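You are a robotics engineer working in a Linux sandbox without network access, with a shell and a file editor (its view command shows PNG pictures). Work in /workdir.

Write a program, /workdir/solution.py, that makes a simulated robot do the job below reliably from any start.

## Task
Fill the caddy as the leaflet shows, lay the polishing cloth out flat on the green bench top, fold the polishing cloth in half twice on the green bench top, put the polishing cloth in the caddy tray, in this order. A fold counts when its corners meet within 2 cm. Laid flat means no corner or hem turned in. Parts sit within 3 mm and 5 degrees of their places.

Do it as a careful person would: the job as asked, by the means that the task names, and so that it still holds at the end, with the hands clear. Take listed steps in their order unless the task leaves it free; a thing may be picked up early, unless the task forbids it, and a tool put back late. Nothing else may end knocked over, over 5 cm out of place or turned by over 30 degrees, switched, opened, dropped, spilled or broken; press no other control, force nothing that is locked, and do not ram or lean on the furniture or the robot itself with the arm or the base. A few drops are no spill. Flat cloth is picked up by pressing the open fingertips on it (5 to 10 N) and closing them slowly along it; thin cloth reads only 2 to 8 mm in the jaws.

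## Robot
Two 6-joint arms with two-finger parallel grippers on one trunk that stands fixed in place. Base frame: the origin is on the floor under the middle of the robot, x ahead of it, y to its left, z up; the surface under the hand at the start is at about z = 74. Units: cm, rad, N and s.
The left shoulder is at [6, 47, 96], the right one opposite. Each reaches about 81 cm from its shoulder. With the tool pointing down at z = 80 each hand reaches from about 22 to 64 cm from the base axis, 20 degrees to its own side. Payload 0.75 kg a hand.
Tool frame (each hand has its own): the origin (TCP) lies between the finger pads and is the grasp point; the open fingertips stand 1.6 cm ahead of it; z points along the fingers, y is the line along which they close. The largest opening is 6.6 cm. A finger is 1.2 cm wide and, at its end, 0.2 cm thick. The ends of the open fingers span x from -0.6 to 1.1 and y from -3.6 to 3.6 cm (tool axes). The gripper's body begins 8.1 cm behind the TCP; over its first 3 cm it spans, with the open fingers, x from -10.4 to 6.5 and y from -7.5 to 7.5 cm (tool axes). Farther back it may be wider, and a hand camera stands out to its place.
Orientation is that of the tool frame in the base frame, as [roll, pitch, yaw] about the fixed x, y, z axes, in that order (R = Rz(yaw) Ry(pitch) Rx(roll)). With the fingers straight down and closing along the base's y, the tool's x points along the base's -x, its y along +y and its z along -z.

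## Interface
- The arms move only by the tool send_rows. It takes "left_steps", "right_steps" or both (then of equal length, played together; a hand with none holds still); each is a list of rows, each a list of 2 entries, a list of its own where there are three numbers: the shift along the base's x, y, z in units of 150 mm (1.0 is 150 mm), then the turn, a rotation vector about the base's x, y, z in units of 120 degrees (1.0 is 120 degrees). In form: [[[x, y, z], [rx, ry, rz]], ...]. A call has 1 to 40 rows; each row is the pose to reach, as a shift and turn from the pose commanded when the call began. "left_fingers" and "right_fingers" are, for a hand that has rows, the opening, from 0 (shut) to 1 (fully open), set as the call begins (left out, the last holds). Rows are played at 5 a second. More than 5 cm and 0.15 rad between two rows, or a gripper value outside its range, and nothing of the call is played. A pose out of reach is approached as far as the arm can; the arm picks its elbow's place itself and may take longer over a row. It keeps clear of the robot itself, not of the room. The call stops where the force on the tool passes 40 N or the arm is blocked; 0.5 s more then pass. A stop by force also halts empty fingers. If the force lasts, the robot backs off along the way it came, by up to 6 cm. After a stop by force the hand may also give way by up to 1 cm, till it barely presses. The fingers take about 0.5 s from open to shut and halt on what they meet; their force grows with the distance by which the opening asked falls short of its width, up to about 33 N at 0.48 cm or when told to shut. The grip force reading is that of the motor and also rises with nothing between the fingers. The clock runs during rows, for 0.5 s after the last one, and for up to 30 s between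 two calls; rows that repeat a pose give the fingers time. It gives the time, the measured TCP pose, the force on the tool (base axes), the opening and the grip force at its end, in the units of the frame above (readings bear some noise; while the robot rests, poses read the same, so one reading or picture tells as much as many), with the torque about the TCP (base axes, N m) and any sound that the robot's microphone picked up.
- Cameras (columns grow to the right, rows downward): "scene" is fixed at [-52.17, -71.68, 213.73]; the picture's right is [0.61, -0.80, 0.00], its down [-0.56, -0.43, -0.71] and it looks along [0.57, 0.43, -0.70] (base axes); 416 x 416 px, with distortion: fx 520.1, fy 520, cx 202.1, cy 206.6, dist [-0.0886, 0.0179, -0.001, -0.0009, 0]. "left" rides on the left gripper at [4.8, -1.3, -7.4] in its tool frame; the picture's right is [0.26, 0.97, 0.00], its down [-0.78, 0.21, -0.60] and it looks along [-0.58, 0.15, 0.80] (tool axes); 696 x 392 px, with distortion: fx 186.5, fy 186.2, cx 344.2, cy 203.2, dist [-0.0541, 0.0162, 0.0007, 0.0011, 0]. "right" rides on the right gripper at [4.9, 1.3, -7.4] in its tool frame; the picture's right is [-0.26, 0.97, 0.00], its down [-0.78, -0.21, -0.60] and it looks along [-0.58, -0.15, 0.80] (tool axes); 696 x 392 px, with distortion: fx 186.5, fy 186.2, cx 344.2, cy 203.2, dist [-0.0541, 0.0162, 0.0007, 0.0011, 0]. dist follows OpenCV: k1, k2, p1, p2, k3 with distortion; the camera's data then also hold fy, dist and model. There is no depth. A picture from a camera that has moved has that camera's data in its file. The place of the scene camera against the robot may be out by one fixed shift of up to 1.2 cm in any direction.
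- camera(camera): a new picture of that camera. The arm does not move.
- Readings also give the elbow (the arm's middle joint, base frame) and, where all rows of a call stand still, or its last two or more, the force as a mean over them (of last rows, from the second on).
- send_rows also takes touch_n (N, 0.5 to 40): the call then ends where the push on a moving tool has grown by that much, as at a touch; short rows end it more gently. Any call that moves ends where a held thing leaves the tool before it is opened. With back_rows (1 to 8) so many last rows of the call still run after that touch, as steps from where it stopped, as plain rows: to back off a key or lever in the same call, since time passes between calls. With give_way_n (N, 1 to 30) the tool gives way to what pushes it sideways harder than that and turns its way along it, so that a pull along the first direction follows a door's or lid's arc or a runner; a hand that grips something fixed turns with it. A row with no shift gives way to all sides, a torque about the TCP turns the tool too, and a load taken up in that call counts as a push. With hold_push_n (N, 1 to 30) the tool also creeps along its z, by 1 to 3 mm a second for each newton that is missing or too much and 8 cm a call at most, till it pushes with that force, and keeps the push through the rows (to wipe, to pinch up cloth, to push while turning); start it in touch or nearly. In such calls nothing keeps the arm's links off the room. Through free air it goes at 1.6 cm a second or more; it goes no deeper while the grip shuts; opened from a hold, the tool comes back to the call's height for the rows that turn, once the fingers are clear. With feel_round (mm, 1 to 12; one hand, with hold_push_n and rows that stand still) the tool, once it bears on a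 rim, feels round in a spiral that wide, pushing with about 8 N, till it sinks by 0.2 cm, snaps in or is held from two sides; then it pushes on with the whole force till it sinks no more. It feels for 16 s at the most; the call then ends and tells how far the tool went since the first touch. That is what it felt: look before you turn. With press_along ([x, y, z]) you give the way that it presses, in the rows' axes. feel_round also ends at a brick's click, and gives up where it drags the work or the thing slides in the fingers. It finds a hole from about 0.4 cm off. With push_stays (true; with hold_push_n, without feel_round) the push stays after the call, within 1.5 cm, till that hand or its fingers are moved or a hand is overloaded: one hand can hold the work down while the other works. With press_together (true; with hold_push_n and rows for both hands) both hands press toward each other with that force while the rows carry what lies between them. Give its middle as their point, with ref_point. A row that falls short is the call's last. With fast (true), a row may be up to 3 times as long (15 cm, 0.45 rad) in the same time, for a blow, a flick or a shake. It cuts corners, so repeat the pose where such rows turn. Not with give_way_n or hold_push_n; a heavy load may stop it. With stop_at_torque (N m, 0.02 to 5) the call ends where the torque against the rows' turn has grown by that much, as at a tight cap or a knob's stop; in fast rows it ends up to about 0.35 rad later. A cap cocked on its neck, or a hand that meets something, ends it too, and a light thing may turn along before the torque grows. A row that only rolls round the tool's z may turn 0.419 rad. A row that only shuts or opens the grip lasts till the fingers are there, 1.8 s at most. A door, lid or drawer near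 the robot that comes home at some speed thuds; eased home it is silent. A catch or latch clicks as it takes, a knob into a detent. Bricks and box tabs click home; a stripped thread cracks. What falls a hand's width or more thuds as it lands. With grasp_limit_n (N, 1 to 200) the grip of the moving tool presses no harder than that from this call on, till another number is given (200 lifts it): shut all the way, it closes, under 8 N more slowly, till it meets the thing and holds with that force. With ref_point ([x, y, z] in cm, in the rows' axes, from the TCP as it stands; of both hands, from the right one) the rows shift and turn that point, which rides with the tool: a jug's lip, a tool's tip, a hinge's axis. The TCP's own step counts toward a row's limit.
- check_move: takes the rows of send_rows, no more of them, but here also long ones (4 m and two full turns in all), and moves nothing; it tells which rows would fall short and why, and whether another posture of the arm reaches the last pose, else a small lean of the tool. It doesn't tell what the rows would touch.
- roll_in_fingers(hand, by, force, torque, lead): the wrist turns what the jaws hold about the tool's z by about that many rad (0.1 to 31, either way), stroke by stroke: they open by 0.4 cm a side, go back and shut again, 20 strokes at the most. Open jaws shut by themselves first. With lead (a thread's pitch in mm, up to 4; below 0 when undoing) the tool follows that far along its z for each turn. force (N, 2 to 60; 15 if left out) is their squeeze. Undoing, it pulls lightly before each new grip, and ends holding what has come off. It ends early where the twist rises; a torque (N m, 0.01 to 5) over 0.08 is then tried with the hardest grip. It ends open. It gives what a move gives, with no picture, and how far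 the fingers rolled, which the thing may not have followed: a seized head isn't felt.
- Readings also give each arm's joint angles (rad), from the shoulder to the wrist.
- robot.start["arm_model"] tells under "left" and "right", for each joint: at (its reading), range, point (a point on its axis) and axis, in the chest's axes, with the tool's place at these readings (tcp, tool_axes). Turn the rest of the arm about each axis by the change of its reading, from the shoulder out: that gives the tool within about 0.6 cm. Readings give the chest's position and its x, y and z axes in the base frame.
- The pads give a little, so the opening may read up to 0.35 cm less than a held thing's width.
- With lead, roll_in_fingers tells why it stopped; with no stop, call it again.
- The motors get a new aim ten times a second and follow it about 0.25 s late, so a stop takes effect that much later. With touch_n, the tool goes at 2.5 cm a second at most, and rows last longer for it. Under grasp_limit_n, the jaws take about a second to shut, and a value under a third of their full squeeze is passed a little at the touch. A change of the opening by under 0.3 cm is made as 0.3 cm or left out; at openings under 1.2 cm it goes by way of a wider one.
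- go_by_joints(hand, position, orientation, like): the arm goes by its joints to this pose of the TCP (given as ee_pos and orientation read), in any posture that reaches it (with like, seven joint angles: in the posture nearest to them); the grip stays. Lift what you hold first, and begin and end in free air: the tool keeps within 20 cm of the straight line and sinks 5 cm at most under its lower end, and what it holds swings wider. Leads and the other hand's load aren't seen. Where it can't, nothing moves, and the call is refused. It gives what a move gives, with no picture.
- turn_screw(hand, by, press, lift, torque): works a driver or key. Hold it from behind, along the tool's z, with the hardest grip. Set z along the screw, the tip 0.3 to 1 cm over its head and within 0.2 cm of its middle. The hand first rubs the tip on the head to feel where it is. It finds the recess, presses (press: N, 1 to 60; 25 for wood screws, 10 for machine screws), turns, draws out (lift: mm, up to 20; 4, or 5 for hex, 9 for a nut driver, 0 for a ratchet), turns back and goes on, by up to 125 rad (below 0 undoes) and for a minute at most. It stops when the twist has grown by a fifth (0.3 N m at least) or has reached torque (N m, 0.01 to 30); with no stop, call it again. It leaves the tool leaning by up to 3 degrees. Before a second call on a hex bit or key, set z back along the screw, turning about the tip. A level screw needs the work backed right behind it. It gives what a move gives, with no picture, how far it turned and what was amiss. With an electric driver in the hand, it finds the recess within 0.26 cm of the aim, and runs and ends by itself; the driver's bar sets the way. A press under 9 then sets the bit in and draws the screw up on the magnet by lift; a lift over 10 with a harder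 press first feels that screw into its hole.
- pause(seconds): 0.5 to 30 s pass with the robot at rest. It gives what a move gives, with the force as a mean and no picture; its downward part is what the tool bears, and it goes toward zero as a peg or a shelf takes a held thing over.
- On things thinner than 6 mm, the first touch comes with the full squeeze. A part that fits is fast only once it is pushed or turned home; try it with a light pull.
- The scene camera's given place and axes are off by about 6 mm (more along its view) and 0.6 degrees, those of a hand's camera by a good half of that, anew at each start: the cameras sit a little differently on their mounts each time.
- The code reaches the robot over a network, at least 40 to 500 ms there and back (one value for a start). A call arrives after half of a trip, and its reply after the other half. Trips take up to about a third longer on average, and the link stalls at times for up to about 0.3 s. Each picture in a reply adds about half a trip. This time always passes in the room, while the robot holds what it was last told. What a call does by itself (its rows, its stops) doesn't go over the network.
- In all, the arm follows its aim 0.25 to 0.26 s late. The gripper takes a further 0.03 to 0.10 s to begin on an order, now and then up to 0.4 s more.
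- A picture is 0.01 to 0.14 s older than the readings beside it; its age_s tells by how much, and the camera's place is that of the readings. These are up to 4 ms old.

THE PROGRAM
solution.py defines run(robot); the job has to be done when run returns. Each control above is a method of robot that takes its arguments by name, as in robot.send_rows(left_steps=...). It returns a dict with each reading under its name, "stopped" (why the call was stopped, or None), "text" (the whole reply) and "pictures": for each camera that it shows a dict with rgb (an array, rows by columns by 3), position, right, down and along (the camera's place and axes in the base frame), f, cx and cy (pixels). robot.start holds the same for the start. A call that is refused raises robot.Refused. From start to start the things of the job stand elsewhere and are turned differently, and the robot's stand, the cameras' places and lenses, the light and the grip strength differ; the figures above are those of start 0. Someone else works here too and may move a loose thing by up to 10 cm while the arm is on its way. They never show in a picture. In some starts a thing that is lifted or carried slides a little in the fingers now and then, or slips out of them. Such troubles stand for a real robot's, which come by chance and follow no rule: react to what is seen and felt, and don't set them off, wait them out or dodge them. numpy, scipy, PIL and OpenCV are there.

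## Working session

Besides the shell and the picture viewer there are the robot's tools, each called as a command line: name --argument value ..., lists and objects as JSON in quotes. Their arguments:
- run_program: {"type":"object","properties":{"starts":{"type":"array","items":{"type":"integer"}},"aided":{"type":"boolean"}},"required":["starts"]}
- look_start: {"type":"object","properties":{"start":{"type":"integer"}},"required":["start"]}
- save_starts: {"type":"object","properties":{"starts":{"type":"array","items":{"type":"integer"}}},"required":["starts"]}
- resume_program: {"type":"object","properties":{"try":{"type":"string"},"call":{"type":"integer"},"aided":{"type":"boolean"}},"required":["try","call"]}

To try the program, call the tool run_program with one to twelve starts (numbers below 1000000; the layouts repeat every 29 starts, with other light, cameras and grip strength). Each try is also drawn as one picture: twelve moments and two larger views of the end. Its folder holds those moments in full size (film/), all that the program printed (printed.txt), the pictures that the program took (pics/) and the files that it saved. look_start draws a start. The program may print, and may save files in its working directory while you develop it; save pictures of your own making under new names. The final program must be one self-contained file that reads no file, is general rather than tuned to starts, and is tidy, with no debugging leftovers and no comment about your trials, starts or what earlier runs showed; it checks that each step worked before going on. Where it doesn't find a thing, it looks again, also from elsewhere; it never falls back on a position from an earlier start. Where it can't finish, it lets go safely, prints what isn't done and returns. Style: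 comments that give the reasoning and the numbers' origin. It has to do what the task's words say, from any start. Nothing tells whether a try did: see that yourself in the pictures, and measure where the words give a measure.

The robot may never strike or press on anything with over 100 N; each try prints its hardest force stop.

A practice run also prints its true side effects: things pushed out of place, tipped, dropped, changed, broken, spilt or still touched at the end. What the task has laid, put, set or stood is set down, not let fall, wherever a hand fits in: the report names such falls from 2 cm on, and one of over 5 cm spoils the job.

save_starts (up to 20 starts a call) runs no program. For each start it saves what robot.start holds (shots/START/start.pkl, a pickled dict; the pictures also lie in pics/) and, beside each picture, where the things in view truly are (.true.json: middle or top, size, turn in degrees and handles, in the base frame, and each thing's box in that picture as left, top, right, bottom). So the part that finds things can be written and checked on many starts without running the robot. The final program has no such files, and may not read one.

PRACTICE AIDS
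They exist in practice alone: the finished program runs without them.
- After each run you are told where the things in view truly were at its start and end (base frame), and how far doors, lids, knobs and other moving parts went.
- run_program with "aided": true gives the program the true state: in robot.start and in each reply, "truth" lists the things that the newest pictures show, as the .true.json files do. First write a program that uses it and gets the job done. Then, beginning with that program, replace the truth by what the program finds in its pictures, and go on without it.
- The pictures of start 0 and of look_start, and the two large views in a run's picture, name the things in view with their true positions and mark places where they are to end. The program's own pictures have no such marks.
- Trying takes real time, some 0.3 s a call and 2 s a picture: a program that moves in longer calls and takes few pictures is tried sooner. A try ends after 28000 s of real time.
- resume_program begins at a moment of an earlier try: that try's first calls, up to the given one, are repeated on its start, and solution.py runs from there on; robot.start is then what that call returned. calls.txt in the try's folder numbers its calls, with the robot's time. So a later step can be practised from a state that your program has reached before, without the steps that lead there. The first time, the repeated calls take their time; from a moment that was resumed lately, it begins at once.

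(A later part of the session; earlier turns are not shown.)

```bash
cd /workdir && cat src/d_bottle.py src/e_scene.py
```

```text
# ---------------------------------------------------------------- the bottles

CAP_HEIGHT = 1.5
# Radius, height, where the shoulder begins and the cap's radius, as measured in the pictures,
# and the body's hue, its spread (degrees) and least saturation, or None for white. They are
# listed in the order of filling, from right to left, which keeps the hand's side free.
BOTTLES = {"string": (1.2, 9.0, 6.7, 0.66, (106, 31, 0.3)),
           "gloss": (1.6, 11.0, 8.5, 0.88, (216, 34, 0.18)),
           "lube": (1.0, 8.0, 6.5, 1.0, None),
           "wax": (1.9, 6.0, 4.5, 1.9, (8, 8, 0.45)),
           "oil": (1.4, 9.5, 7.1, 0.77, (49, 14, 0.52))}


class Bottle:
    """A bottle's shape, and where it was last seen: the middle of its base and its axis."""

    def __init__(self, name, scene):
        self.name, self.scene = name, scene
        self.radius, self.height, self.shoulder, self.cap_radius, self.colour = BOTTLES[name]
        self.neck = self.height - CAP_HEIGHT
        # Held just under the shoulder, the pads lie on the body; a lid as wide as that will do too.
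        self.hold = self.shoulder - 0.7 if self.cap_radius < self.radius else self.height - 1.2
        self.base = self.axis = None
        self.held = None              # its base and axis in tool axes, while it is in the hand
        self.seated, self.detours = False, 0

    def at(self, along):
        return self.base + self.axis * along

    def ride(self, pose):
        """Go along with the tool that holds it."""
        self.base, self.axis = pose[0] + pose[1] @ self.held[0], pose[1] @ self.held[1]

    def balls(self):
        """The held bottle as balls in tool axes."""
        return np.array([[*(self.held[0] + self.held[1] * along), self.radius]
                         for along in np.linspace(0.7 * self.radius, self.height - 0.6, 6)])

    def straighten(self):
        """Within 5 degrees of upright or of level, a resting bottle is just that."""
        middle = self.at(self.height / 2)
        if self.axis[2] > 0.996:
            self.axis = UP
        elif abs(self.axis[2]) < 0.085:
            self.axis = flat(heading(self.axis))
        self.base = middle - self.axis * self.height / 2

    def sits_in_hole(self, views):
        """Whether the views show it upright in its hole and all the way down."""
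        hole = self.scene.hole(self)
        self.base, self.axis = hole, UP
        self.refine(views, (6, 3, 2), lambda base, axis: 5 * (base - hole)[:2])
        say(" sits", self.name, self.shows_in(views), self.base - hole, self.axis)
        sits = self.shows_in(views)[0] > 0.1 and norm(self.base - hole) < 0.6 and self.axis[2] > 0.99
        self.base, self.axis = hole, UP
        return sits

    def rise_over(self, pose):
        """How far the tool must rise from a pose for its fingertips to be well above the bottle."""
        top = max(self.base[2], self.at(self.height)[2]) + self.radius * norm(self.axis[:2])
        return max(top + TIP + 1.5 - pose[0][2], 4.0)

    def maps(self, view):
        """How much each pixel looks like the body, a label and the cap."""
        if self.name not in view.cache:
            white = view.hue_near(42, 14) * ramp(view.sat, 0.38, 0.29) * ramp(view.val, 65, 85)
            white = np.maximum(white, ramp(view.sat, 0.16, 0.1) * ramp(view.val, 130, 170)
                               * (1 - view.bench()))
            if self.colour is None:
                body = white
            else:                     # the bench is a dull green, and the wood a dull orange
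                hue, within, least = self.colour
                body = view.hue_near(hue, within) * ramp(view.sat, least, least + 0.12) * ramp(view.val, 20, 32)
            cap = np.maximum(ramp(view.val, 62, 45) * (1 - body),
                             ramp(view.sat, 0.26, 0.18) * ramp(view.val, 125, 100) * (1 - view.bench()))
            view.cache[self.name] = np.dstack([body, white, cap, view.free]).astype(np.float32)
        return view.cache[self.name]

    def likeness(self, views, bases, axes):
        """For many poses at once: how well the colours agree (-1 to 1), and how much was seen."""
        r, rc, top = self.radius, self.cap_radius, self.height
        # Probes as (along the axis, toward the camera, sideways).
        body = [(s, r * np.cos(a), r * np.sin(a)) for a in (-0.8, 0.0, 0.8)
                for s in np.linspace(0.5, self.shoulder - 0.3, 6)]
        cap = [(top - s, rc * np.cos(a), rc * np.sin(a)) for a in (-0.6, 0.6) for s in (0.4, 1.1)]
        lid = [(top, 0.55 * rc * np.cos(a), 0.55 * rc * np.sin(a)) for a in np.arange(4) * np.pi / 2]
        beside = [(s, 0, side * (r + 0.5)) for side in (1, -1)
                  for s in np.linspace(0.5, self.shoulder, 4)] + [(-0.6, r, 0), (-0.6, -r, 0)]
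        probes = np.array(body + cap + lid + beside)
        part = np.repeat(np.arange(4), [len(body), len(cap), len(lid), len(beside)])
        labelled = np.abs(probes[:, 0] - 0.5 * self.shoulder - 0.6) < 2.0
        total = weights = 0
        for view in views:
            sight = view.pose[0] - bases - axes * top / 2
            cosine = (unit(sight) * axes).sum(1)[:, None]
            sine = np.sqrt(1 - np.minimum(cosine ** 2, 1))
            sideways = unit(np.cross(axes, sight))
            frames = np.stack([axes, np.cross(sideways, axes), sideways], 1)
            points = bases[:, None] + probes @ frames
            pixels = view.project(points)
            is_body, is_label, is_cap, _ = np.moveaxis(sample(self.maps(view), pixels), -1, 0)
            free = (sample(self.scene.uncovered(view, self), pixels) > 0.9) & ~behind_block(
                self.scene.caddy, view.pose[0], points)
            agree = np.choose(part, [np.maximum(is_body, 0.8 * is_label * labelled), is_cap, is_cap,
                                     1 - is_body])
            weight = np.choose(part, [sine, 1.5 * sine, 1.5 * np.maximum(cosine, 0), 0.7 * sine])
            weight = weight * free * np.minimum(1, 35 / norm(sight))[:, None]
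            # To be not of the body's colour is common, so it earns less than a miss costs.
            total = total + (weight * (2 * agree - 1 - 0.6 * (part == 3))).sum(1)
            weights = weights + weight.sum(1)
        return total / (weights + 8), weights / 30

    def shows_in(self, views):
        """How well the views agree with the known pose, and about how many of them saw it."""
        return [value[0] for value in self.likeness(views, self.base[None], self.axis[None])]

    def search(self, views, xs, ys):
        """Look for the bottle in any pose within a part of the bench; returns the best score."""
        rng = np.random.default_rng(0)
        cells = np.stack(np.meshgrid(xs, ys, BENCH_Z + np.arange(1, 9.1), indexing="ij"), -1)
        sums = sum(sample(self.maps(view) * self.scene.uncovered(view, self)[..., None],
                          view.project(cells)) for view in views)
        room = (self.scene.distance(cells, self) > 0.5) & (cells[..., 0] > self.scene.front - 1)
        found = []
        # It is where most views show its colour. White is common, so there the cap helps.
        for kind, tries in ((0, 3),) if self.colour else ((0, 4), (2, 4)):
            votes = sums[..., kind] / (sums[..., 3] + 1.5)
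            votes = (gaussian_filter(votes, 0.7) - 0.7 * gaussian_filter(votes, (3, 3, 0))) * room
            for _ in range(tries):
                peak = cells.reshape(-1, 3)[votes.argmax()]
                votes[norm(cells - peak) < 4] = 0
                found.append(self.best_pose(views, peak, (-0.3, 0.5) if kind == 0 else (-0.5, -0.3), rng))
        # Of the likely places, the bottle is where its outline fits as well as its colours.
        judged = []
        for score, self.base, self.axis in sorted(found, key=lambda f: -f[0]):
            if score > max(f[0] for f in found) - 0.35 and all(norm(self.base - j[1]) > 2 for j in judged):
                edges = self.refine(views)
                judged.append((self.shows_in(views)[0] + min(edges, 200) / 500, self.base, self.axis))
        score, self.base, self.axis = max(judged, key=lambda j: j[0])
        return score

    def best_pose(self, views, point, shares, rng):
        """The best (score, base, axis) with the middle so many heights on from a point.

        Random poses, a third each standing, lying and leaning, then ever finer variations.
        """
        count, half = 720, self.height / 2
        rise = np.choose(np.arange(count) % 3, [0.0, 1.0, rng.uniform(0.15, 0.8, count)])
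        turn = rng.uniform(0, 2 * np.pi, count)
        axes = np.c_[np.c_[np.cos(turn), np.sin(turn)] * np.sqrt(1 - rise ** 2)[:, None], rise]
        middles = (point + rng.normal(0, 0.5, (count, 3))
                   + axes * rng.uniform(*shares, (count, 1)) * self.height)
        for step in (0.6, 0.45, 0.3, 0.2, 0.1, 0.0):
            middles[:, 2] = np.maximum(middles[:, 2], BENCH_Z - 0.2 + np.abs(axes[:, 2]) * half
                                       + self.radius * norm(axes[:, :2]))
            spine = middles[:, None] + axes[:, None] * np.array([[-0.7], [0], [0.7]]) * half
            sunk = np.maximum(self.radius - 0.6 - self.scene.distance(spine, self).min(1), 0)
            score = (self.likeness(views, middles - axes * half, axes)[0] - sunk
                     - np.maximum(self.scene.front - 0.5 - middles[:, 0], 0))
            order = np.argsort(-score)[:15]
            shake = rng.normal(0, step, (2, 210, 3)) * (np.arange(210) >= 15)[:, None]
            middles = np.tile(middles[order], (14, 1)) + shake[0]
            axes = unit(np.tile(axes[order], (14, 1)) + 0.3 * shake[1])
        return score[order[0]], middles[0] - axes[0] * half, axes[0]

    def outline(self, eye):
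        """The outline as seen from eye, in the bottle's frame, and that frame.

        Rows of point, tangent, outward direction and whether the point is on the cap.
        """
        sideways = unit(np.cross(self.axis, eye - self.base))
        frame = np.array([np.cross(sideways, self.axis), sideways, self.axis])
        out, _, up = frame @ (eye - self.base)
        r, rc = self.radius, self.cap_radius
        slope = unit([self.neck - self.shoulder + 1e-6, r - rc])
        rows = []
        for radius, low, high, on_cap in ((r, 0.3, self.shoulder - 0.2, 0),
                                          (rc, self.neck + 0.3, self.height - 0.3, 1)):
            if out > radius:
                for a in np.arccos(radius / out) * np.array([1, -1]):
                    rows += [(flat(a) * radius + UP * s, UP, flat(a), on_cap)
                             for s in np.linspace(low, high, 3 if on_cap else 12)]
        # A rim is an outline where just one of the faces that meet there is turned to the eye.
        for radius, s, below, above, on_cap in ((r, 0.0, (0, -1), (1, 0), 0),
                                                (r, self.shoulder, (1, 0), slope, 0),
                                                (rc, self.height, (1, 0), (0, 1), 1)):
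            for a in (np.arange(20) + 0.5) * np.pi / 10:
                sight = np.array([out * np.cos(a) - radius, up - s])
                if (sight @ below > 0) != (sight @ above > 0):
                    mean = np.add(below, above)
                    rows.append((flat(a) * radius + UP * s, flat(a + np.pi / 2),
                                 flat(a) * mean[0] + UP * mean[1], on_cap))
        # The near side of the cap's lower edge.
        rows += [(flat(a) * rc + UP * self.neck, flat(a + np.pi / 2), -UP, 1)
                 for a in np.linspace(-0.9, 0.9, 5) if slope @ [out * np.cos(a) - rc, up - self.neck] > 3]
        return [np.array(column, float) for column in zip(*rows)], frame

    def edges(self, view, reach):
        """Points of the outline (bottle's frame), that frame, and their edges in the picture."""
        (points, tangents, outward, on_cap), frame = self.outline(view.pose[0])
        pixels, normals = edge_normals(view, self.base + points @ frame, tangents @ frame, outward @ frame)
        steps = np.arange(-reach - 3, reach + 3.1, 0.5)
        across = pixels[:, None] + normals[:, None] * steps[:, None]
        change = 2 * norm(gaussian_filter1d(sample(view.rgb, across), 1.5, axis=1, order=1))
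        is_body, is_label, is_cap, free = np.moveaxis(sample(self.maps(view), across), -1, 0)
        inside = np.where(on_cap[:, None] > 0, is_cap, np.maximum(is_body, is_label))
        allowed = ((np.roll(inside, 4, 1) > np.roll(inside, -4, 1) + 0.3)
                   & (np.minimum(np.roll(free, 4, 1), np.roll(free, -4, 1)) > 0.99 - bool(self.held)))
        offset, strength = strongest_peak(change, allowed, steps, reach)
        use = (strength > 4) & ~behind_block(self.scene.caddy, view.pose[0], self.base + points @ frame)
        return points[use], frame, (pixels + normals * offset[:, None])[use], normals[use]

    def refine(self, views, reaches=(5, 3, 2), prior=None):
        """Fit the pose to the bottle's edges in the views; returns how many edge points fit.

        prior(base, axis) gives further misfits, in units of about a pixel's.
        """
        for reach in reaches:
            middle, axis = self.at(self.height / 2), self.axis
            sights = [(view, *self.edges(view, reach)) for view in views]

            def misfit(change):
                turn = rot_of(change[3:])
                base = middle + change[:3] - turn @ axis * self.height / 2
                off = [((view.project(base + points @ frame @ turn.T) - found) * normals).sum(1)
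                       for view, points, frame, found, normals in sights]
                return np.concatenate(off + [change * [1, 1, 1, 4, 4, 4], [100 * change[3:] @ axis],
                                             prior(base, turn @ axis) if prior else []])

            count = sum(len(sight[1]) for sight in sights)
            fit = least_squares(misfit, np.zeros(6), loss=lambda z: robust(z, count), f_scale=reach / 4,
                                x_scale=[1, 1, 1, 0.2, 0.2, 0.2], max_nfev=8)
            self.axis = rot_of(fit.x[3:]) @ axis
            self.base = middle + fit.x[:3] - self.axis * self.height / 2
        return int((np.abs(fit.fun[:count]) < 1).sum())

    def track(self, view):
        """Find the resting bottle again within 2.5 cm; returns how well the view then agrees."""
        base, axis, middle = self.base, self.axis, self.at(self.height / 2)
        steps = np.stack(np.meshgrid(*(np.linspace(-1, 1, n) for n in (11, 11, 7))), -1).reshape(-1, 3)
        best = np.zeros(3)
        for span in ([2.5, 2.5, 0.3], [0.5, 0.5, 0.06]):      # x, y and the turn
            moves = best + steps * span
            axes = Rotation.from_rotvec(np.outer(moves[:, 2], UP)).apply(axis)
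            bases = middle + moves * [1, 1, 0] - axes * self.height / 2
            i = (self.likeness([view], bases, axes)[0] - 0.06 * norm(moves * [1, 1, 5])).argmax()
            best, self.base, self.axis = moves[i], bases[i], axes[i]
        # One view tells little about depth, so the height and the slope are held as they were.
        held = [1, 1, 1] if axis[2] > 0.99 else [0, 0, 1]
        self.refine([view], (8, 5, 3, 2),
                    lambda b, a: 30 * np.r_[b[2] - base[2], (a - axis) * held * self.height])
        return self.shows_in([view])[0]

    def find_in_hand(self, view, pose):
        """Find how the bottle sits in the jaws of a tool at this pose; returns how far it has slid.

        From the hand's camera, depth shows only in the bottle's width. So what is known from
        the grasp is kept, unless the base and the cap clearly show elsewhere.
        """
        self.ride(pose)
        (points, tangents, outward, on_cap), frame = self.outline(view.pose[0])
        normals = edge_normals(view, self.base + points @ frame, tangents @ frame, outward @ frame)[1]
        # Slides along the axis, and shifts of the base and of the top across it, between the pads.
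        moves = np.stack(np.meshgrid(np.arange(-3, 1.6, 0.1), np.arange(-2.4, 2.5, 0.2),
                                     np.arange(-1.2, 1.3, 0.12)), -1).reshape(-1, 3)
        across, share = np.cross(pose[1][:, 1], self.axis), points[:, 2] / self.height
        pixels = view.project(self.base + points @ frame + moves[:, None, :1] * self.axis
                              + (moves[:, 1:] @ [1 - share, share])[..., None] * across)
        logs = cv2.GaussianBlur(np.log(view.rgb + 12), (0, 0), 1.0)
        step = norm(sample(logs, pixels + 1.5 * normals) - sample(logs, pixels - 1.5 * normals))
        inner, outer = (sample(self.maps(view), pixels + side * normals) for side in (-3.5, 3.5))
        right = np.where(on_cap, inner[..., 2] * (1 - 0.5 * outer[..., 2]),
                         inner[..., :2].max(-1) * (1 - outer[..., 0]))
        weights = np.where(np.abs(tangents[:, 2]) > 0.5, 0.4, 1.0)       # the sides tell less than the rims
        support = (np.tanh(step) * (0.3 + 0.7 * right)) @ weights / weights.sum()
        doubt = 0.08 * np.tanh(np.maximum(norm(moves) - 0.2, 0) / 0.3) + 0.03 * norm(moves * [0.5, 1, 1])
        slide, low, high = move = moves[(support - doubt).argmax()]
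        say("   slide", move, support[(support - doubt).argmax()], support[norm(moves) < 0.25].max())
        firmness = 60
        if norm(move) > 0.3:
            self.base = self.base + slide * self.axis + low * across
            self.axis, firmness = unit(self.axis * self.height + (high - low) * across), 8
        base, axis = self.base, self.axis
        self.refine([view], (4, 3, 2), lambda b, a: firmness * np.r_[(b - base) @ axis, 7 * (a - axis)])
        self.held = (pose[1].T @ (self.base - pose[0]), pose[1].T @ self.axis)
        return norm(move)

    def distance(self, points):
        """From points to the bottle's surface; below 0 inside."""
        along = (points - self.base) @ self.axis
        out = norm(points - self.base - along[..., None] * self.axis)
        radius = np.interp(along, [self.shoulder, self.neck + 1e-3], [self.radius, self.cap_radius])
        return box_distance(np.stack([out - radius, np.abs(along - self.height / 2) - self.height / 2], -1))

    def rims(self, count=12):
        """Points round the base, the shoulder and the top."""
        across = unit(np.cross(self.axis, [0.3, 0.5, 0.1]))
        ring = np.array([rot_of(self.axis * a) @ across for a in np.arange(count) * 2 * np.pi / count])
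        return np.vstack([self.at(s) + ring * r for s, r in (
            (0, self.radius), (self.shoulder / 2, self.radius), (self.shoulder, self.radius),
            (self.height, self.cap_radius))])

    def hides(self, eye, points, margin=0.0):
        """Which of the points lie behind the bottle as seen from eye."""
        shares = np.linspace(0.1, 1, 50)[:, None, None]
        return (self.distance(eye + (points - eye) * shares) < margin).any(0)


def robust(squares, count):
    """Cauchy's loss for the first count misfits, which may be wrong edges; plain for the others."""
    soft = np.arange(len(squares)) < count
    return np.where(soft, [np.log1p(squares), 1 / (1 + squares), -1 / (1 + squares) ** 2],
                    [squares, np.ones_like(squares), np.zeros_like(squares)])


def box_distance(beyond):
    """The distance to a box from how far a point is beyond each pair of its faces."""
    return norm(np.maximum(beyond, 0)) + np.minimum(beyond.max(-1), 0)


# ---------------------------------------------------------------- what stands in the way

BOARD_HALF, BOARD_TOP = np.array([16.0, 5.0]), 1.2
LEAFLET_HALF, LEAFLET_HEIGHT, LEAFLET_DEPTH = 21.0, 26.5, 13.4      # an A3 sheet leaning back


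def hand_balls(opening):
    """The hand as balls in tool axes: rows of x, y, z and radius."""
    balls = []
    for z in (TIP, 0.8, 0.0, -1.0, -2.2, -3.5, -5.0, -6.5):        # the fingers' wedges
        back = TIP - z
        xs = np.linspace(-0.6 - 0.195 * back, min(0.9 + 0.3 * back, 2.9), 3)
        balls += [(x, side * (opening / 2 + y), z, 0.0) for x in xs for side in (1, -1)
                  for y in (0.0, min(0.25 + 0.37 * back, 2.6))]
    # The body as the robot's description gives it, the camera's housing and the wrist.
    balls += [(x, y, -8.7, 1.0) for x in np.linspace(-9.8, 5.9, 9) for y in np.linspace(-6.9, 6.9, 8)]
    balls += [(x, y, -11.0, 1.0) for x in (-9.8, 5.9) for y in np.linspace(-6.9, 6.9, 8)]
    balls += [(5.8, y, -7.0, 1.2) for y in (-3.0, -1.0, 1.0, 3.0)]
    return np.array(balls + [(0, 0, z, 4.5) for z in (-13, -17, -21)])


class Scene:
    """Where the caddy, the board, the leaflet and the bottles are, and how to keep clear of them."""

    def __init__(self, arms, caddy):
        self.arms, self.caddy = arms, caddy
        self.board = self.leaflet = self.front = None
        self.bottles = [Bottle(name, self) for name in BOTTLES]

    def find_furniture(self, views):
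        """Find the bench's front edge, the board beside the caddy and the leaflet behind it."""
        xs, ys = np.arange(10, 95, 0.5), self.caddy[1] + np.arange(-45, 60, 0.5)

        def board(x, y):
            outside = np.maximum(np.abs(x) - BOARD_HALF[0], np.abs(y) - BOARD_HALF[1])
            return outside < 0, 2.0 * ((outside > 0.3) & (outside < 2))

        def leaflet(x, y):
            within = np.abs(y) < LEAFLET_HALF
            return (within & (x > 0.2) & (x < 1.8),
                    within & (x < -0.2) & (x > -1.8) | ~within & (np.abs(y) < 24) & (np.abs(x + 0.5) < 1.5))

        def paper(view):
            return ramp(view.sat, 0.3, 0.22) * ramp(view.val, 140, 170) * (1 - view.bench()), view.bench()

        votes = votes_from_above(views, lambda view: (wood(view), view.bench()), xs, ys, BENCH_Z + BOARD_TOP)
        votes[0][self.caddy_distance(grid(xs, ys, BENCH_Z)) < 0.5] = -1
        place, score = match_shape(votes, xs, ys, board, 20, np.radians(np.arange(-44, 45, 2)))
        self.board = place if score > 0.8 else None
        votes = votes_from_above(views, paper, xs, ys, BENCH_Z)
        # The front edge is where the green begins.
        green = np.tanh(votes[1][xs < self.caddy[0]] / 2).mean(1)
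        self.front = xs[np.cumsum(green + 0.2).argmin()] + 0.25
        place, score = match_shape([np.tanh(v / 2) for v in votes], xs, ys, leaflet, 25,
                                   np.radians(np.arange(-44, 45, 2)))
        self.leaflet = place if score > 0.25 else None

    def caddy_distance(self, points):
        origin, rot = caddy_pose(self.caddy)
        p = (points - origin) @ rot
        whole = box_distance(np.concatenate([np.abs(p[..., :2]) - CADDY_HALF, p[..., 2:] - CADDY_TOP], -1))
        inner = CADDY_HALF - CADDY_WALL
        in_tray = np.minimum.reduce([p[..., 0] + inner[0], BLOCK_X - p[..., 0], inner[1] - np.abs(p[..., 1])])
        over_tray = np.minimum(np.hypot(in_tray, np.maximum(p[..., 2] - CADDY_TOP, 0)), p[..., 2] - CADDY_FLOOR)
        return np.where(in_tray > 0, over_tray, whole)

    def hole(self, bottle):
        """Where the bottle's base belongs."""
        return in_caddy(self.caddy, (HOLE_X, HOLES[bottle.name][0], CADDY_FLOOR))

    def known(self, but=None):
        return [b for b in self.bottles if b is not but and b.base is not None]

    def distance(self, points, skip=None, caddy=True):
        """From points to the nearest thing, with one bottle left out."""
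        out = [points[..., 2] - BENCH_Z] + ([self.caddy_distance(points)] if caddy else [])
        for arm in self.arms:         # the robot's platform and the arms' feet, from the pictures
            p = points - arm.shoulder
            out += [box_distance(np.stack([p[..., 0] - 11.5, p[..., 2] + 12.5], -1)),
                    box_distance(np.stack([norm(p[..., :2]) - 8.5, p[..., 2] - 4.0], -1))]
        if self.board is not None:
            p = (points - at_height(self.board, BENCH_Z)) @ rot_z(self.board[2])
            out.append(box_distance(np.concatenate(
                [np.abs(p[..., :2]) - BOARD_HALF - 0.15, p[..., 2:] - BOARD_TOP], -1)))
        if self.leaflet is not None:
            x, y, z = np.moveaxis((points - at_height(self.leaflet, BENCH_Z)) @ rot_z(self.leaflet[2]), -1, 0)
            front = (z * LEAFLET_DEPTH - x * LEAFLET_HEIGHT) / np.hypot(LEAFLET_DEPTH, LEAFLET_HEIGHT)
            out.append(box_distance(np.stack([front, np.abs(y) - LEAFLET_HALF - 0.5, z - LEAFLET_HEIGHT], -1)))
        out += [bottle.distance(points) for bottle in self.known(skip)]
        return np.minimum.reduce(out)

    def clearance(self, poses, balls, skip=None):
        """For each tool pose, the least gap between the balls that ride on it and the scene."""
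        points = np.array([p + balls[:, :3] @ rot.T for p, rot in poses])
        return (self.distance(points, skip) - balls[:, 3]).min(1)

    def uncovered(self, view, but):
        """1 for the pixels that show neither the fingers nor a known bottle other than but."""
        mask = view.free.copy()
        for bottle in self.known(but):
            pixels = view.project(bottle.rims())
            if pixels.min() > -9e3:
                cv2.fillConvexPoly(mask, cv2.convexHull(pixels.astype(np.int32)), 0)
        return mask

    @staticmethod
    def raised(arm, pose, height):
        """The pose so much higher, and nearer as far as need be: higher up the arm reaches less far."""
        p = pose[0] + UP * height
        for _ in range(15):
            if arm.reaches((p, pose[1])):
                break
            p = p - flat(arm.bearing(p))
        return p, pose[1]

    def route(self, arm, goal, balls, skip=None):
        """Poses that lead the arm to the goal clear of things: straight if so, else over them."""
        ends = min(self.clearance([arm.pose, goal], balls, skip).min(), 1.5)
        best = (-np.inf, [goal])
        for first, last in ((0, 0), (0, 4), (4, 0), (4, 4), (9, 4), (4, 9), (9, 9), (14, 9), (14, 14), (19, 19)):
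            poses = [self.raised(arm, pose, height)
                     for pose, height in ((arm.pose, first), (goal, last)) if height] + [goal]
            try:
                path = np.array([arm.angles] + arm.swing(*poses, speed=8))
            except Trouble:
                continue
            gaps = self.clearance([arm.forward(q) for q in path], balls, skip)
            # Near the ends the gap can't be wider than it is there; on the way it should be 2 cm.
            way = np.array([arm.forward(q)[0] for q in path])
            away = np.minimum(norm(way - way[0]), norm(way - way[-1]))
            short = (gaps - np.minimum(2.0, ends - 0.25 + 0.3 * away)).min()
            if short >= 0:
                return poses
            best = max(best, (short, poses), key=lambda b: b[0])
        return best[1]
```

```bash
cd /workdir && cat src/f_plan.py src/g_work.py src/h_fill.py tmp/e7.py tmp/e8.py
```

```text
# ---------------------------------------------------------------- planning a bottle's move

YAWS = np.radians(np.arange(0, 360, 15))
HOLE_DEPTH = CADDY_TOP - CADDY_FLOOR


def gripping(base, frame, yaw, grip):
    """The tool pose that holds a bottle, from the side yaw round the bottle's axis.

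    A grip is how far along the axis the bottle is held, the fingers' tilt against the axis,
    and how far the TCP stays short of the axis.
    """
    along, tilt, shy = grip
    rot = frame @ tool(yaw, tilt)
    return base + frame[:, 2] * along - rot[:, 2] * shy, rot


def posture_cost(arm, pose, rise):
    """How awkward it is to come down on a pose from so high above it; infinite if it can't be done.

    The wrist must stay bent, as straightened it is singular and the arm can't follow a line.
    """
    cost = 0.0
    for at in (pose, lifted(pose, rise)):
        q = arm.inverse(at)
        if q is None or q[4] < 0.35 or not arm.within_limits(q) or abs(q[5]) > 2.7:
            return np.inf
        cost = max(cost, 2 * max(0.7 - q[4], 0) + 2 * max(0.65 - q[2], 0) + 0.1 * abs(q[3]) + 0.05 * abs(q[5]))
    return cost


class Planner:
    """Chooses how to take a bottle and where to put it.

    Only a nearly end-on grip lets the camera watch the base go into its hole. A bottle that
    can't be taken so is first stood up in a free place, or, failing that, laid down there.
    """

    def __init__(self, arm, scene):
        self.arm, self.scene = arm, scene

    def rate(self, bottle, poses, rises):
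        """For each tool pose at the bottle: its cost, and the opening to come or leave with."""
        costs = np.array([posture_cost(self.arm, pose, rise) for pose, rise in zip(poses, rises)])
        usable = np.flatnonzero(np.isfinite(costs))
        rated, openings = np.full(len(poses), np.inf), np.zeros(len(poses))
        for play, extra in ((0.9, 0.0), (0.45, 0.5)) if len(usable) else ():
            balls = hand_balls(2 * (bottle.radius + play))
            down, near, above = (self.scene.clearance([lifted(poses[i], h) for i in usable], balls, bottle)
                                 for h in (0.0, 0.7, 3.0))
            # Heights are known best, so the hand may come nearer to what is straight below it.
            gap = np.minimum.reduce([down + 0.7, near, above])
            cost = np.where(down > 0.1, costs[usable] + extra + 2.5 * np.maximum(1.1 - gap, 0) ** 2
                            + 0.1 * np.maximum(3 - above, 0), np.inf)
            openings[usable[cost < rated[usable]]] = 2 * (bottle.radius + play)
            rated[usable] = np.minimum(rated[usable], cost)
        return rated, openings

    def picks(self, bottle, tilts):
        """The best (cost, grip, yaw, opening) for each way of holding the bottle, cheapest first."""
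        frame, lowest = frame_of(bottle.axis), bottle.rims(24)[:, 2].min()
        tips = np.array([(x, side * (bottle.radius + 1.1), TIP) for x in (-0.6, 1.1) for side in (1, -1)])
        options = []
        for tilt in np.radians(tilts):
            for along in np.linspace(bottle.hold, 1.3, 5):
                for yaw in YAWS:
                    p, rot = gripping(bottle.base, frame, yaw, (along, tilt, 0.0))
                    # The fingertips stay above whatever the bottle rests on.
                    shy = max(lowest + 0.3 - (p + tips @ rot.T)[:, 2].min(), 0) / max(-rot[2, 2], 1e-3)
                    if rot[2, 2] < -0.45 and shy < 1.3:
                        options.append(((along, tilt, shy), yaw))
        poses = [gripping(bottle.base, frame, yaw, grip) for grip, yaw in options]
        costs, openings = self.rate(bottle, poses, [bottle.rise_over(pose) for pose in poses])
        best = {}
        for (grip, yaw), pose, cost, opening in zip(options, poses, costs, openings):
            # Better with the jaws level, a deep hold, and the cap well clear of the hand's body.
            cap = (bottle.height - grip[0]) * np.cos(grip[1]) + bottle.cap_radius - grip[2]
            cost += 0.25 * (bottle.hold - grip[0]) + 0.5 * grip[2] + 2 * abs(pose[1][2, 1]) + 9 * (cap > 6)
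            if cost < best.get(grip[:2], (9,))[0]:
                best[grip[:2]] = (cost, grip, yaw, opening)
        return sorted(best.values(), key=lambda pick: pick[0])

    def free_places(self, bottle, axis):
        """Places of the base at which the bottle would rest clear of all else, with their costs."""
        caddy = self.scene.caddy
        spots = [(in_caddy(caddy, (x, y, CADDY_FLOOR)), 0.0) for x in (TRAY_X - 2, TRAY_X + 3) for y in (-2, 4)]
        spots += [(np.array([x, caddy[1] + y, BENCH_Z]), 0.3) for x in (38, 50) for y in (-17, 31, 38)]
        places = []
        for spot, cost in spots:
            base = spot if axis[2] else spot + UP * bottle.radius - axis * bottle.height / 2
            spine = base + np.outer([0, 0.5, 1], flat(heading(axis)) * bottle.height * (not axis[2]))
            around = spine[:, None] + np.array([flat(a) for a in YAWS[::2]]) * (bottle.radius + 2.0)
            around[..., 2] = spot[2] + 0.8
            if self.scene.distance(np.vstack([around, around + UP * 3]), bottle).min() < 0.6:
                continue
            if not axis[2]:           # laid down, it must be easy to take for standing it up
                again = gripping(base, frame_of(axis), 0, (bottle.hold, np.radians(68), 1.1))
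                cost += self.rate(bottle, [again], [5])[0][0]
            if np.isfinite(cost):
                places.append((base, cost))
        return places

    def put(self, bottle, grip, kind):
        """The best (cost, tool pose, opening, base, axis) to put the bottle down in this way."""
        if kind == "hole":
            places = [(self.scene.hole(bottle), UP, 0.0)]
            if self.scene.distance(places[0][0] + np.outer(np.arange(3, 14), UP), bottle,
                                   caddy=False).min() < bottle.radius + 0.4:
                return (np.inf,)
        else:
            axes = [UP] if kind == "stand" else [flat(a) for a in np.radians([90, -90, 45, -45])]
            places = [(base, axis, cost) for axis in axes for base, cost in self.free_places(bottle, axis)]
        options = [(gripping(base, frame_of(axis), yaw, grip), base, axis, cost) for base, axis, cost in places
                   for yaw in (YAWS if axis[2] else (0, np.pi))]
        if not options:
            return (np.inf,)
        rise = max(bottle.height - grip[0] + 3, 5)
        costs, openings = self.rate(bottle, [option[0] for option in options], [rise] * len(options))
        for i, ((p, rot), base, _, cost) in enumerate(options):
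            costs[i] += cost
            if kind == "hole" and np.isfinite(costs[i]):      # the camera should see the hole's mouth
                mouth = base + UP * HOLE_DEPTH + np.array([flat(a) for a in YAWS[::3]]) * bottle.radius
                eye = p + UP * HOLE_DEPTH + rot @ self.arm.eye[0]
                costs[i] += 3 * np.any([other.hides(eye, mouth) for other in self.scene.known(bottle)]
                                       or [[0]], axis=0).mean()
        i = costs.argmin()
        return costs[i], options[i][0], openings[i], options[i][1], options[i][2]

    def plan(self, bottle):
        """The cheapest way to bring the bottle a step on: (cost, kind, pick, put), or None."""
        wide = [side * tilt for tilt in (25, 40, 50, 60, 70, 85, 100, 115, 130) for side in (1, -1)]
        # A detour costs more each time, and more if the bottle already stands.
        detour = 3 + 2 * bottle.detours + 3 * (bottle.axis[2] > 0.99)
        best, picks = (np.inf,), self.picks(bottle, (18, 25, 33))
        # The tall gloss bottle, once in, would hide the string cleaner's hole and crowd the fingers.
        early = 9 * (bottle.name == "gloss" and not self.scene.bottles[0].seated)
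        for kind, extra in (("hole", early), ("stand", detour), ("lay", detour + 3)):
            if kind == "stand" and best[0] > extra:
                picks = self.picks(bottle, wide)
            for pick in picks[:30]:
                cost = extra + pick[0] + (abs(pick[1][1] - np.radians(25)) if kind == "hole" else 0)
                if cost < best[0] and (kind != "stand" or abs(pick[1][1]) < np.radians(90)):
                    put = self.put(bottle, pick[1], kind)
                    best = min(best, (cost + put[0], kind, pick, put), key=lambda plan: plan[0])
        return best if np.isfinite(best[0]) else None

    def next_move(self, bottles):
        """The bottle to move next, the first in the list unless that is much harder, and its plan."""
        best = (np.inf, None, None)
        for rank, bottle in enumerate(bottles):
            plan = self.plan(bottle) if best[0] > 4 * rank else None
            if plan and plan[0] + 4 * rank < best[0]:
                best = (plan[0] + 4 * rank, bottle, plan[1:])
        return best[1:]


# ---------------------------------------------------------------- getting to know the workplace

# Views as the point looked at (from the caddy's middle), the distance, the heading (degrees off
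# the bearing from the shoulder), the tilt and the roll. Those of the caddy differ in every joint,
# so that the calibration can tell the joints' errors apart.
CADDY_VIEWS = {
    "left": [((4, 0), 26, 0, 10, 0), ((4, 0), 22, 0, 28, 60), ((8, 0), 17, 0, 20, -70),
             ((4, 0), 22, -69, 25, 0), ((4, 0), 22, 57, 25, 0)],
    "right": [((4, 0), 38, 0, 50, 0), ((4, 0), 34, -17, 48, 60), ((4, 0), 34, 11, 48, -60)]}
BOARD_VIEWS = [((16, 16), 24, 12, 18, 0), ((10, 22), 23, -63, 25, 0), ((-9, 22), 23, -78, 15, 0),
               ((-9, 22), 23, 90, 20, 0), ((8, 24), 23, 65, 25, 0)]
WIDER_VIEWS = [((14, 38), 24, 30, 22, 0), ((-4, 42), 24, 0, 15, 0), ((-4, 40), 24, -70, 22, 0),
               ((20, 4), 22, 20, 30, 0), ((14, -20), 28, 0, 42, 0), ((-6, -22), 26, 0, 35, 0),
               ((-12, 4), 22, 60, 15, 0)]
ABOVE_ALL = BENCH_Z + 17              # the TCP is clear of every bottle at this height


class Workplace:
    """The rig, and what its cameras have found out about the arms and the bench."""

    def __init__(self, robot):
        self.rig = Rig(robot)
        self.left, self.right = self.rig.arms
        self.scene = None

    def go(self, arm, pose, opening=None, load=None, speed=20.0):
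        """Move through free air to the pose; load is the bottle in the hand."""
        balls = hand_balls(max(arm.width, opening or 0))
        if load:
            balls = np.vstack([balls, load.balls()])
        poses = self.scene.route(arm, pose, balls, load) if self.scene else [pose]
        stopped = self.rig.swing(arm, *poses, opening=opening, speed=speed, hold=2)
        if stopped:
            raise Trouble(f"the {arm.name} hand was stopped on its way: {stopped}")

    def park(self, arm):
        """Bring a hand up and to its own side, out of the other's way."""
        self.go(arm, (arm.shoulder + [30, 8 * arm.side, 4], tool(0.25 * arm.side)))

    def views(self, arm, table):
        """The pictures from those of a table's views that the arm reaches, one at a time."""
        for (dx, dy), distance, turn, tilt, roll in table:
            target = at_height(self.scene.caddy[:2] + [dx, dy], BENCH_Z + 2)
            pose = aimed(target, distance, arm.bearing(target) + np.radians(turn), tilt, roll)
            if arm.reaches(pose):
                self.go(arm, pose, opening=0, speed=24)
                yield self.rig.look(arm)

    def get_acquainted(self):
        """Find the caddy, calibrate both arms on it, then find the bottles."""
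        pictures = self.rig.robot.start["pictures"]
        views = [View(pictures["scene"])] + [View(pictures[arm.name], arm) for arm in self.rig.arms]
        self.park(self.right)
        place, score = match_caddy(views)
        for y in (25, 5, 45):
            if score < 0.45:
                self.go(self.left, aimed([45, y, BENCH_Z], 30, self.left.bearing([45, y, 0]), 12), opening=0)
                views.append(self.rig.look(self.left))
                place, score = match_caddy(views)
        if score < 0.3:
            raise Trouble("the caddy was not found")
        self.scene = Scene(self.rig.arms, place)
        calibration = Calibration(self.rig.arms, place)
        views = self.calibrate(self.left, calibration) + list(self.views(self.left, BOARD_VIEWS))
        self.park(self.left)
        self.calibrate(self.right, calibration)
        self.park(self.right)
        for view in views:
            view.refresh()
        self.find_bottles(views)

    def calibrate(self, arm, calibration):
        views, used = [], 0
        for view in self.views(arm, CADDY_VIEWS[arm.name] * 2):
            views.append(view)
            used += calibration.add(view)
            self.scene.caddy = calibration.place
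            if used == len(CADDY_VIEWS[arm.name]):
                break
        if used < 2:
            raise Trouble(f"the {arm.name} camera didn't make out the caddy")
        return views

    def caddy_in(self, view, reaches, spread):
        """The caddy's pose as this view shows it, or None if its edges aren't where they should be."""
        (p, axes), _, count = register(view, self.scene.caddy, reaches, spread, self.scene.known())
        rot = view.pose[1] @ axes.T
        return (view.pose[0] - rot @ p, rot) if count >= 35 else None

    def look_again(self):
        """Find everything anew, after something has turned out not to be where it was."""
        scene = self.scene
        views = list(self.views(self.left, CADDY_VIEWS["left"][:1]))
        scene.caddy = match_caddy(views + [self.rig.look()])[0]
        views += self.views(self.left, CADDY_VIEWS["left"][1:])
        scene.caddy = match_caddy(views)[0]
        for bottle in scene.bottles:
            bottle.base = scene.hole(bottle) if bottle.seated else None
        poses = [self.caddy_in(view, (8, 5, 3, 2.5), (1.0, 0.03)) for view in views]
        if not any(poses):
            raise Trouble("the caddy was not found again")
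        scene.caddy = np.median([[*p[:2], heading(rot[:, 0])] for p, rot in filter(None, poses)], axis=0)
        self.find_bottles(views + list(self.views(self.left, BOARD_VIEWS)))

    def find_bottles(self, views):
        """Find the bottles in the views, with more views and farther afield if one is missing."""
        scene = self.scene
        scene.find_furniture(views)
        for bottle in scene.bottles:
            bottle.base, bottle.axis = scene.hole(bottle), UP
            bottle.seated = bottle.seated and bottle.sits_in_hole(views)
            bottle.base = bottle.base if bottle.seated else None
        for span, least in (((-16, 45), 0.5), ((-42, 60), 0.4)):
            # The white stick is the hardest to tell, so the others are ruled out first.
            missing = sorted((b for b in scene.bottles if b.base is None), key=lambda b: b.colour is None)
            if missing and least < 0.5:
                views = views + list(self.views(self.left, WIDER_VIEWS))
            for bottle in missing:
                if bottle.search(views, np.arange(20, 80, 0.9), scene.caddy[1] + np.arange(*span, 0.9)) < least:
                    bottle.base = None
                else:
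                    bottle.straighten()


# ---------------------------------------------------------------- filling the caddy

class Filling:
    """The left hand puts each bottle into its hole."""

    def __init__(self, work):
        self.work, self.rig, self.scene, self.arm = work, work.rig, work.scene, work.left
        self.planner = Planner(self.arm, self.scene)

    def run(self):
        mishaps = 0
        while mishaps < 10:
            todo = [b for b in self.scene.known() if not b.seated]
            bottle, plan = self.planner.next_move(todo)
            say("PLAN", bottle and (bottle.name, plan[0], plan[1][0], plan[2][0], np.array(plan[1][1])), self.rig.robot.t)
            if bottle and bottle.detours < 6:
                try:
                    self.transfer(bottle, *plan)
                    continue
                except Trouble as trouble:
                    say("TROUBLE", trouble)
                    mishaps += 1
                    self.free_hand(bottle, plan[1][1])
            elif self.all_seated():
                return
            else:
                mishaps += 4
            self.work.look_again()
        raise Trouble("not in the caddy: " + ", ".join(b.name for b in self.scene.bottles if not b.seated))

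    def all_seated(self):
        """Whether two new views show all the bottles upright and down in their holes."""
        if all(bottle.seated for bottle in self.scene.bottles):
            views = list(self.work.views(self.arm, [((10, 0), 22, 25, 35, 0), ((10, 0), 22, 0, 30, 40)]))
            for bottle in self.scene.bottles:
                bottle.seated = bottle.sits_in_hole(views)
        return all(bottle.seated for bottle in self.scene.bottles)

    def transfer(self, bottle, kind, pick, put):
        self.take(bottle, *pick[1:])
        if kind == "hole":
            self.insert(bottle, put[1])
        else:
            bottle.detours += 1
            self.set_down(bottle, put[1], *put[3:])
        self.let_go(bottle, put[2])
        if kind == "hole":
            bottle.seated = True

    def step(self, pose, speed, **options):
        stopped = self.rig.move(self.arm, pose, speed=speed, **options)
        if stopped:
            raise Trouble(f"the hand was stopped: {stopped}")

    def holds(self, bottle):
        """The pads give, so the opening reads up to 0.35 cm less than the bottle's width."""
        return self.arm.grip > 5 and -0.5 < self.arm.width - 2 * bottle.radius < 0.25

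    def take(self, bottle, grip, yaw, opening):
        arm, frame = self.arm, frame_of(bottle.axis)
        pose = gripping(bottle.base, frame, yaw, grip)
        # Looked at from just above, the bottle is found with the same errors as the hand has.
        for _ in range(3):
            self.work.go(arm, lifted(pose, bottle.rise_over(pose)), opening=opening)
            view, before = self.rig.look(arm), bottle.at(grip[0])
            score = bottle.track(view, UP, bottle.at(bottle.height / 2), 2.5, 0.3, 15)
            say(" hover", self.rig.robot.n, score, bottle.at(grip[0]) - before, true_of(self, bottle))
            if score < 0.12 or any(self.has_moved(other, view) for other in self.scene.known(bottle)):
                raise Trouble("something was moved")
            frame = turn_onto(frame[:, 2], bottle.axis) @ frame
            pose = gripping(bottle.base, frame, yaw, grip)
            if norm(bottle.at(grip[0]) - before) < 0.7:
                break
            if not np.isfinite(self.planner.rate(bottle, [pose], [4])[0][0]):
                raise Trouble("the bottle has rolled")
        self.rig.settle(arm, lifted(pose, arm.pose[0][2] - pose[0][2]), 0.2, 2)
        self.step(pose, 7, hold=1)
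        if arm.pose[0][2] > pose[0][2] + 0.8:
            raise Trouble("the fingers came down on something")
        self.rig.settle(arm, pose, 0.2, 2)
        self.rig.shut(arm)
        say(" shut", arm.width, arm.grip, arm.pose[0] - pose[0])
        if not self.holds(bottle):
            raise Trouble("the jaws missed the bottle")
        # The jaws have brought the bottle into the plane halfway between them.
        p, rot = arm.pose
        bottle.held = (rot.T @ (bottle.base - p) * [1, 0, 1], unit(rot.T @ bottle.axis * [1, 0, 1]))
        arm.goal = arm.pose
        self.step(lifted(arm.pose, 3.5), 8)

    def has_moved(self, bottle, view):
        score, seen = bottle.shows_in([view])
        if seen > 0.5 and score < 0: say("  moved?", bottle.name, score, seen)
        return seen > 0.6 and score < -0.25

    def see_held(self, bottle):
        """Take a picture and find from it how the bottle sits in the jaws, as it may have slid."""
        if not self.holds(bottle):
            raise Trouble("the bottle has slipped out")
        view, (p, rot) = self.rig.look(self.arm), self.arm.pose
        bottle.ride((p, rot))
        was = bottle.held
        score = bottle.track(view, rot[:, 1], p, 1.5, 0.45, 6)
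        bottle.held = (rot.T @ (bottle.base - p), rot.T @ bottle.axis)
        say(" held", self.rig.robot.n, score, bottle.held[0] - was[0], bottle.held[1] - was[1], true_of(self, bottle))
        if score < 0.1:
            bottle.held = was
            bottle.ride((p, rot))
        return view

    def placing(self, bottle, base, axis):
        """The tool pose nearest to the present one that gives the held bottle this pose."""
        rot = self.arm.pose[1]
        rot = turn_onto(rot @ bottle.held[1], axis) @ rot
        return base - rot @ bottle.held[0], rot

    def set_down(self, bottle, pose, base, axis):
        self.work.go(self.arm, lifted(pose, 3.0), load=bottle)
        self.see_held(bottle)
        pose = self.placing(bottle, base, axis)
        self.step(lifted(pose, 0.8), 6)
        self.rig.settle(self.arm, lifted(pose, 0.8), 0.2, 2)
        # The arm is soft: aimed 0.35 cm too low, it sets the bottle down with some 3 N.
        self.step(lifted(pose, -0.35), 3, hold=1, free=False)
        bottle.ride(self.arm.pose)
        say(" set", bottle.base - base)
        bottle.base, bottle.axis = at_height(bottle.base, base[2]), axis

    def see_mouth(self, bottle):
        """The middle of the hole's mouth and its direction, from the same picture as the bottle."""
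        caddy = self.work.caddy_in(self.see_held(bottle), (6, 4, 2.5), (0.3, 0.01))
        if caddy is None:
            raise Trouble("the caddy was moved")
        mouth = caddy[0] + caddy[1] @ [HOLE_X, HOLES[bottle.name][0], CADDY_TOP]
        say("  mouth", mouth - self.scene.hole(bottle) - UP * HOLE_DEPTH, "base-mouth", bottle.base - mouth, bottle.axis[:2] - caddy[1][:2, 2])
        return mouth, caddy[1][:, 2]

    def insert(self, bottle, pose):
        """Bring the base over the hole by sight and lower it; the hole is only 1 mm wider all round."""
        arm = self.arm
        self.work.go(arm, lifted(pose, HOLE_DEPTH + 2.5), load=bottle)
        for attempt in range(5):
            mouth, up = self.see_mouth(bottle)
            self.step(self.placing(bottle, mouth + up * 1.0, up), 6)
            # The last bit downward, so the sticky joints already lean the way they will go on.
            self.step(self.placing(bottle, mouth + up * 0.4, up), 3, hold=1)
            self.rig.trim(arm, bottle.held[0], mouth)
            for _ in range(2):
                mouth, up = self.see_mouth(bottle)
                if norm((bottle.base - mouth)[:2]) < 0.05:
                    break
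                self.rig.trim(arm, bottle.held[0], mouth)
            if self.lower(bottle, mouth, 0.9) > 0.55:
                depth = self.lower(bottle, mouth, HOLE_DEPTH + 0.3)
                bottle.base, bottle.axis = self.scene.hole(bottle), UP
                return
            self.see_mouth(bottle)
            self.step(self.placing(bottle, mouth + up * 1.0, up), 4, hold=1)
        raise Trouble("the bottle didn't go into its hole")

    def lower(self, bottle, mouth, depth):
        """Aim the base so deep below the mouth; returns how deep it got."""
        bottle.ride(self.arm.goal)
        self.step(lifted(self.arm.goal, mouth[2] - depth - bottle.base[2]), 3, hold=1, free=False)
        bottle.ride(self.arm.pose)
        say("  lower", depth, bottle.base - mouth, self.arm.force)
        return mouth[2] - bottle.base[2]

    def let_go(self, bottle, opening):
        arm = self.arm
        if not self.holds(bottle):
            raise Trouble("the bottle has slipped out")
        self.rig.jaws(arm, opening, rows=4)
        arm.resync()
        arm.goal = arm.pose
        self.step(lifted(arm.pose, bottle.rise_over(arm.pose)), 9)

    def free_hand(self, bottle, grip):
        """After a mishap: put down what is still held, and rise clear."""
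        arm = self.arm
        if self.holds(bottle) and bottle.held:
            self.rig.move(arm, lifted(arm.goal, 3.5), speed=6)
            self.see_held(bottle)
            put = min((self.planner.put(bottle, grip, kind) for kind in ("stand", "lay")), key=lambda p: p[0])
            if np.isfinite(put[0]):
                self.set_down(bottle, put[1], *put[3:])
                self.let_go(bottle, put[2])
                return
        self.rig.jaws(arm, max(arm.width + 0.8, 2 * bottle.radius + 0.9))
        self.rig.move(arm, self.scene.raised(arm, arm.pose, max(ABOVE_ALL - arm.pose[0][2], 1)), speed=9)
def main(robot):
    w=Workplace(robot); w.get_acquainted(); say('acq',robot.t,w.scene.caddy,[b.name for b in w.scene.known()])
    pickle.dump(([(a.offsets,a.mount) for a in w.rig.arms],w.scene.caddy,w.scene.board,w.scene.leaflet,w.scene.front),open('cal.pkl','wb'))
    Filling(w).run(); w.park(w.left); say('done',robot.t)
def main(robot):
    w=Workplace(robot); w.calibrate_=w.calibrate
    w.calibrate=lambda arm,c: w.calibrate_(arm,c) if arm is w.left else None
    w.get_acquainted(); F=Filling(w); arm=w.left; rig=w.rig; S=w.scene
    k={29:0,24:3}.get(round(robot.truth('care caddy')['centre'][1]), 1 if robot.truth('cleaner')['tilt']>5 else 2)
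    b=S.bottles[k]; S.bottles[0].seated=True; _,kind,pick,put=F.planner.plan(b); say(b.name,kind)
    F.take(b,*pick[1:]); held0=b.held
    pose=gripping(S.hole(b),np.eye(3),np.radians(-45),pick[1])
    w.go(arm,lifted(pose,HOLE_DEPTH+3),load=b); rig.settle(arm,lifted(pose,HOLE_DEPTH+2.5),.2,2)
    def mouth_now():
        view=F.see_held(b); free=b.held; b.held=held0; b.ride(arm.pose); b0,a0=b.base,b.axis; ray=unit(b0-view.pose[0])
        b.refine([view],(5,3,2),lambda base,axis: np.r_[60*(base-b0)@a0,400*(axis-a0)])
        p,R=arm.pose; b.held=(R.T@(b.base-p),R.T@b.axis); say('  firm',b.held[0]-held0[0],b.held[1]-held0[1],true_of(F,b))
        (p,axes),_,count=register(view,S.caddy,(6,4,2.5),(.3,.01),S.known()); R=view.pose[1]@axes.T
        m=view.pose[0]-R@p+R@[HOLE_X,HOLES[b.name][0],CADDY_TOP]; say('  mouth',count,m-S.hole(b)-UP*HOLE_DEPTH); return m
    def at(base,axis=UP):
        R=turn_onto(pose[1]@b.held[1],axis)@pose[1]; return base-R@b.held[0],R
    def where(tag,m):
        b.ride(arm.pose); say('   ',tag,b.base-m,b.axis[:2],arm.force.round(0)); return m[2]-b.base[2]
    res=[]
    for meth,off in [(m,o) for m in 'TFS' for o in ([(0,0),(.3,0),(0,.3),(-.3,0),(0,-.3)] if m!='S' else [(0,0)]*3)]:
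        m=mouth_now(); a=m+[*off,0]; t0=robot.t; say(meth,off)
        u=-flat(np.radians(-45)); ax=unit(UP+u*.15) if meth=='T' else UP; d=-u*.25*(meth=='T')
        rig.move(arm,at(a+d+UP*1.4,ax),speed=5,hold=1); rig.move(arm,at(a+d+UP*.6,ax),speed=3,hold=1); where('near',m)
        if meth=='S': rig.move(arm,at(a-UP*1.2),speed=2,hold=2,free=False)
        if meth=='T':
            rig.move(arm,at(a+d-UP*.35,ax),speed=2,hold=1,free=False); where('dip',m)
            rig.move(arm,at(a+u*.25-UP*.5,ax),speed=1,hold=1,free=False); where('side',m)
            rig.move(arm,at(a+u*.2-UP*.6,unit(UP+u*.07)),at(a+u*.1-UP*.8,UP),at(a-UP*1.3,UP),speed=1,hold=2,free=False)
        if meth=='F':
            r=robot.send_rows(left_steps=[[[0,0,0],[0,0,0]]]*5,hold_push_n=6,feel_round=7,press_along=[0,0,-1]); rig.update(r); say('   ',r['stopped'],[l for l in r['text'].split('\n') if ':' not in l[:22]])
            arm.lead[1]=1; arm.resync(); arm.goal=arm.pose
        dep=where('end',m); res.append(f'{meth}{dep:.1f}'); say('  t',robot.t-t0)
        if dep>.5: rig.move(arm,lifted(arm.pose,dep+.3),speed=4)
        rig.move(arm,at(m+UP*3),speed=5,hold=1); rig.move(arm,at(m+UP*2.2),speed=4,hold=2)
    print(b.name,res)
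```

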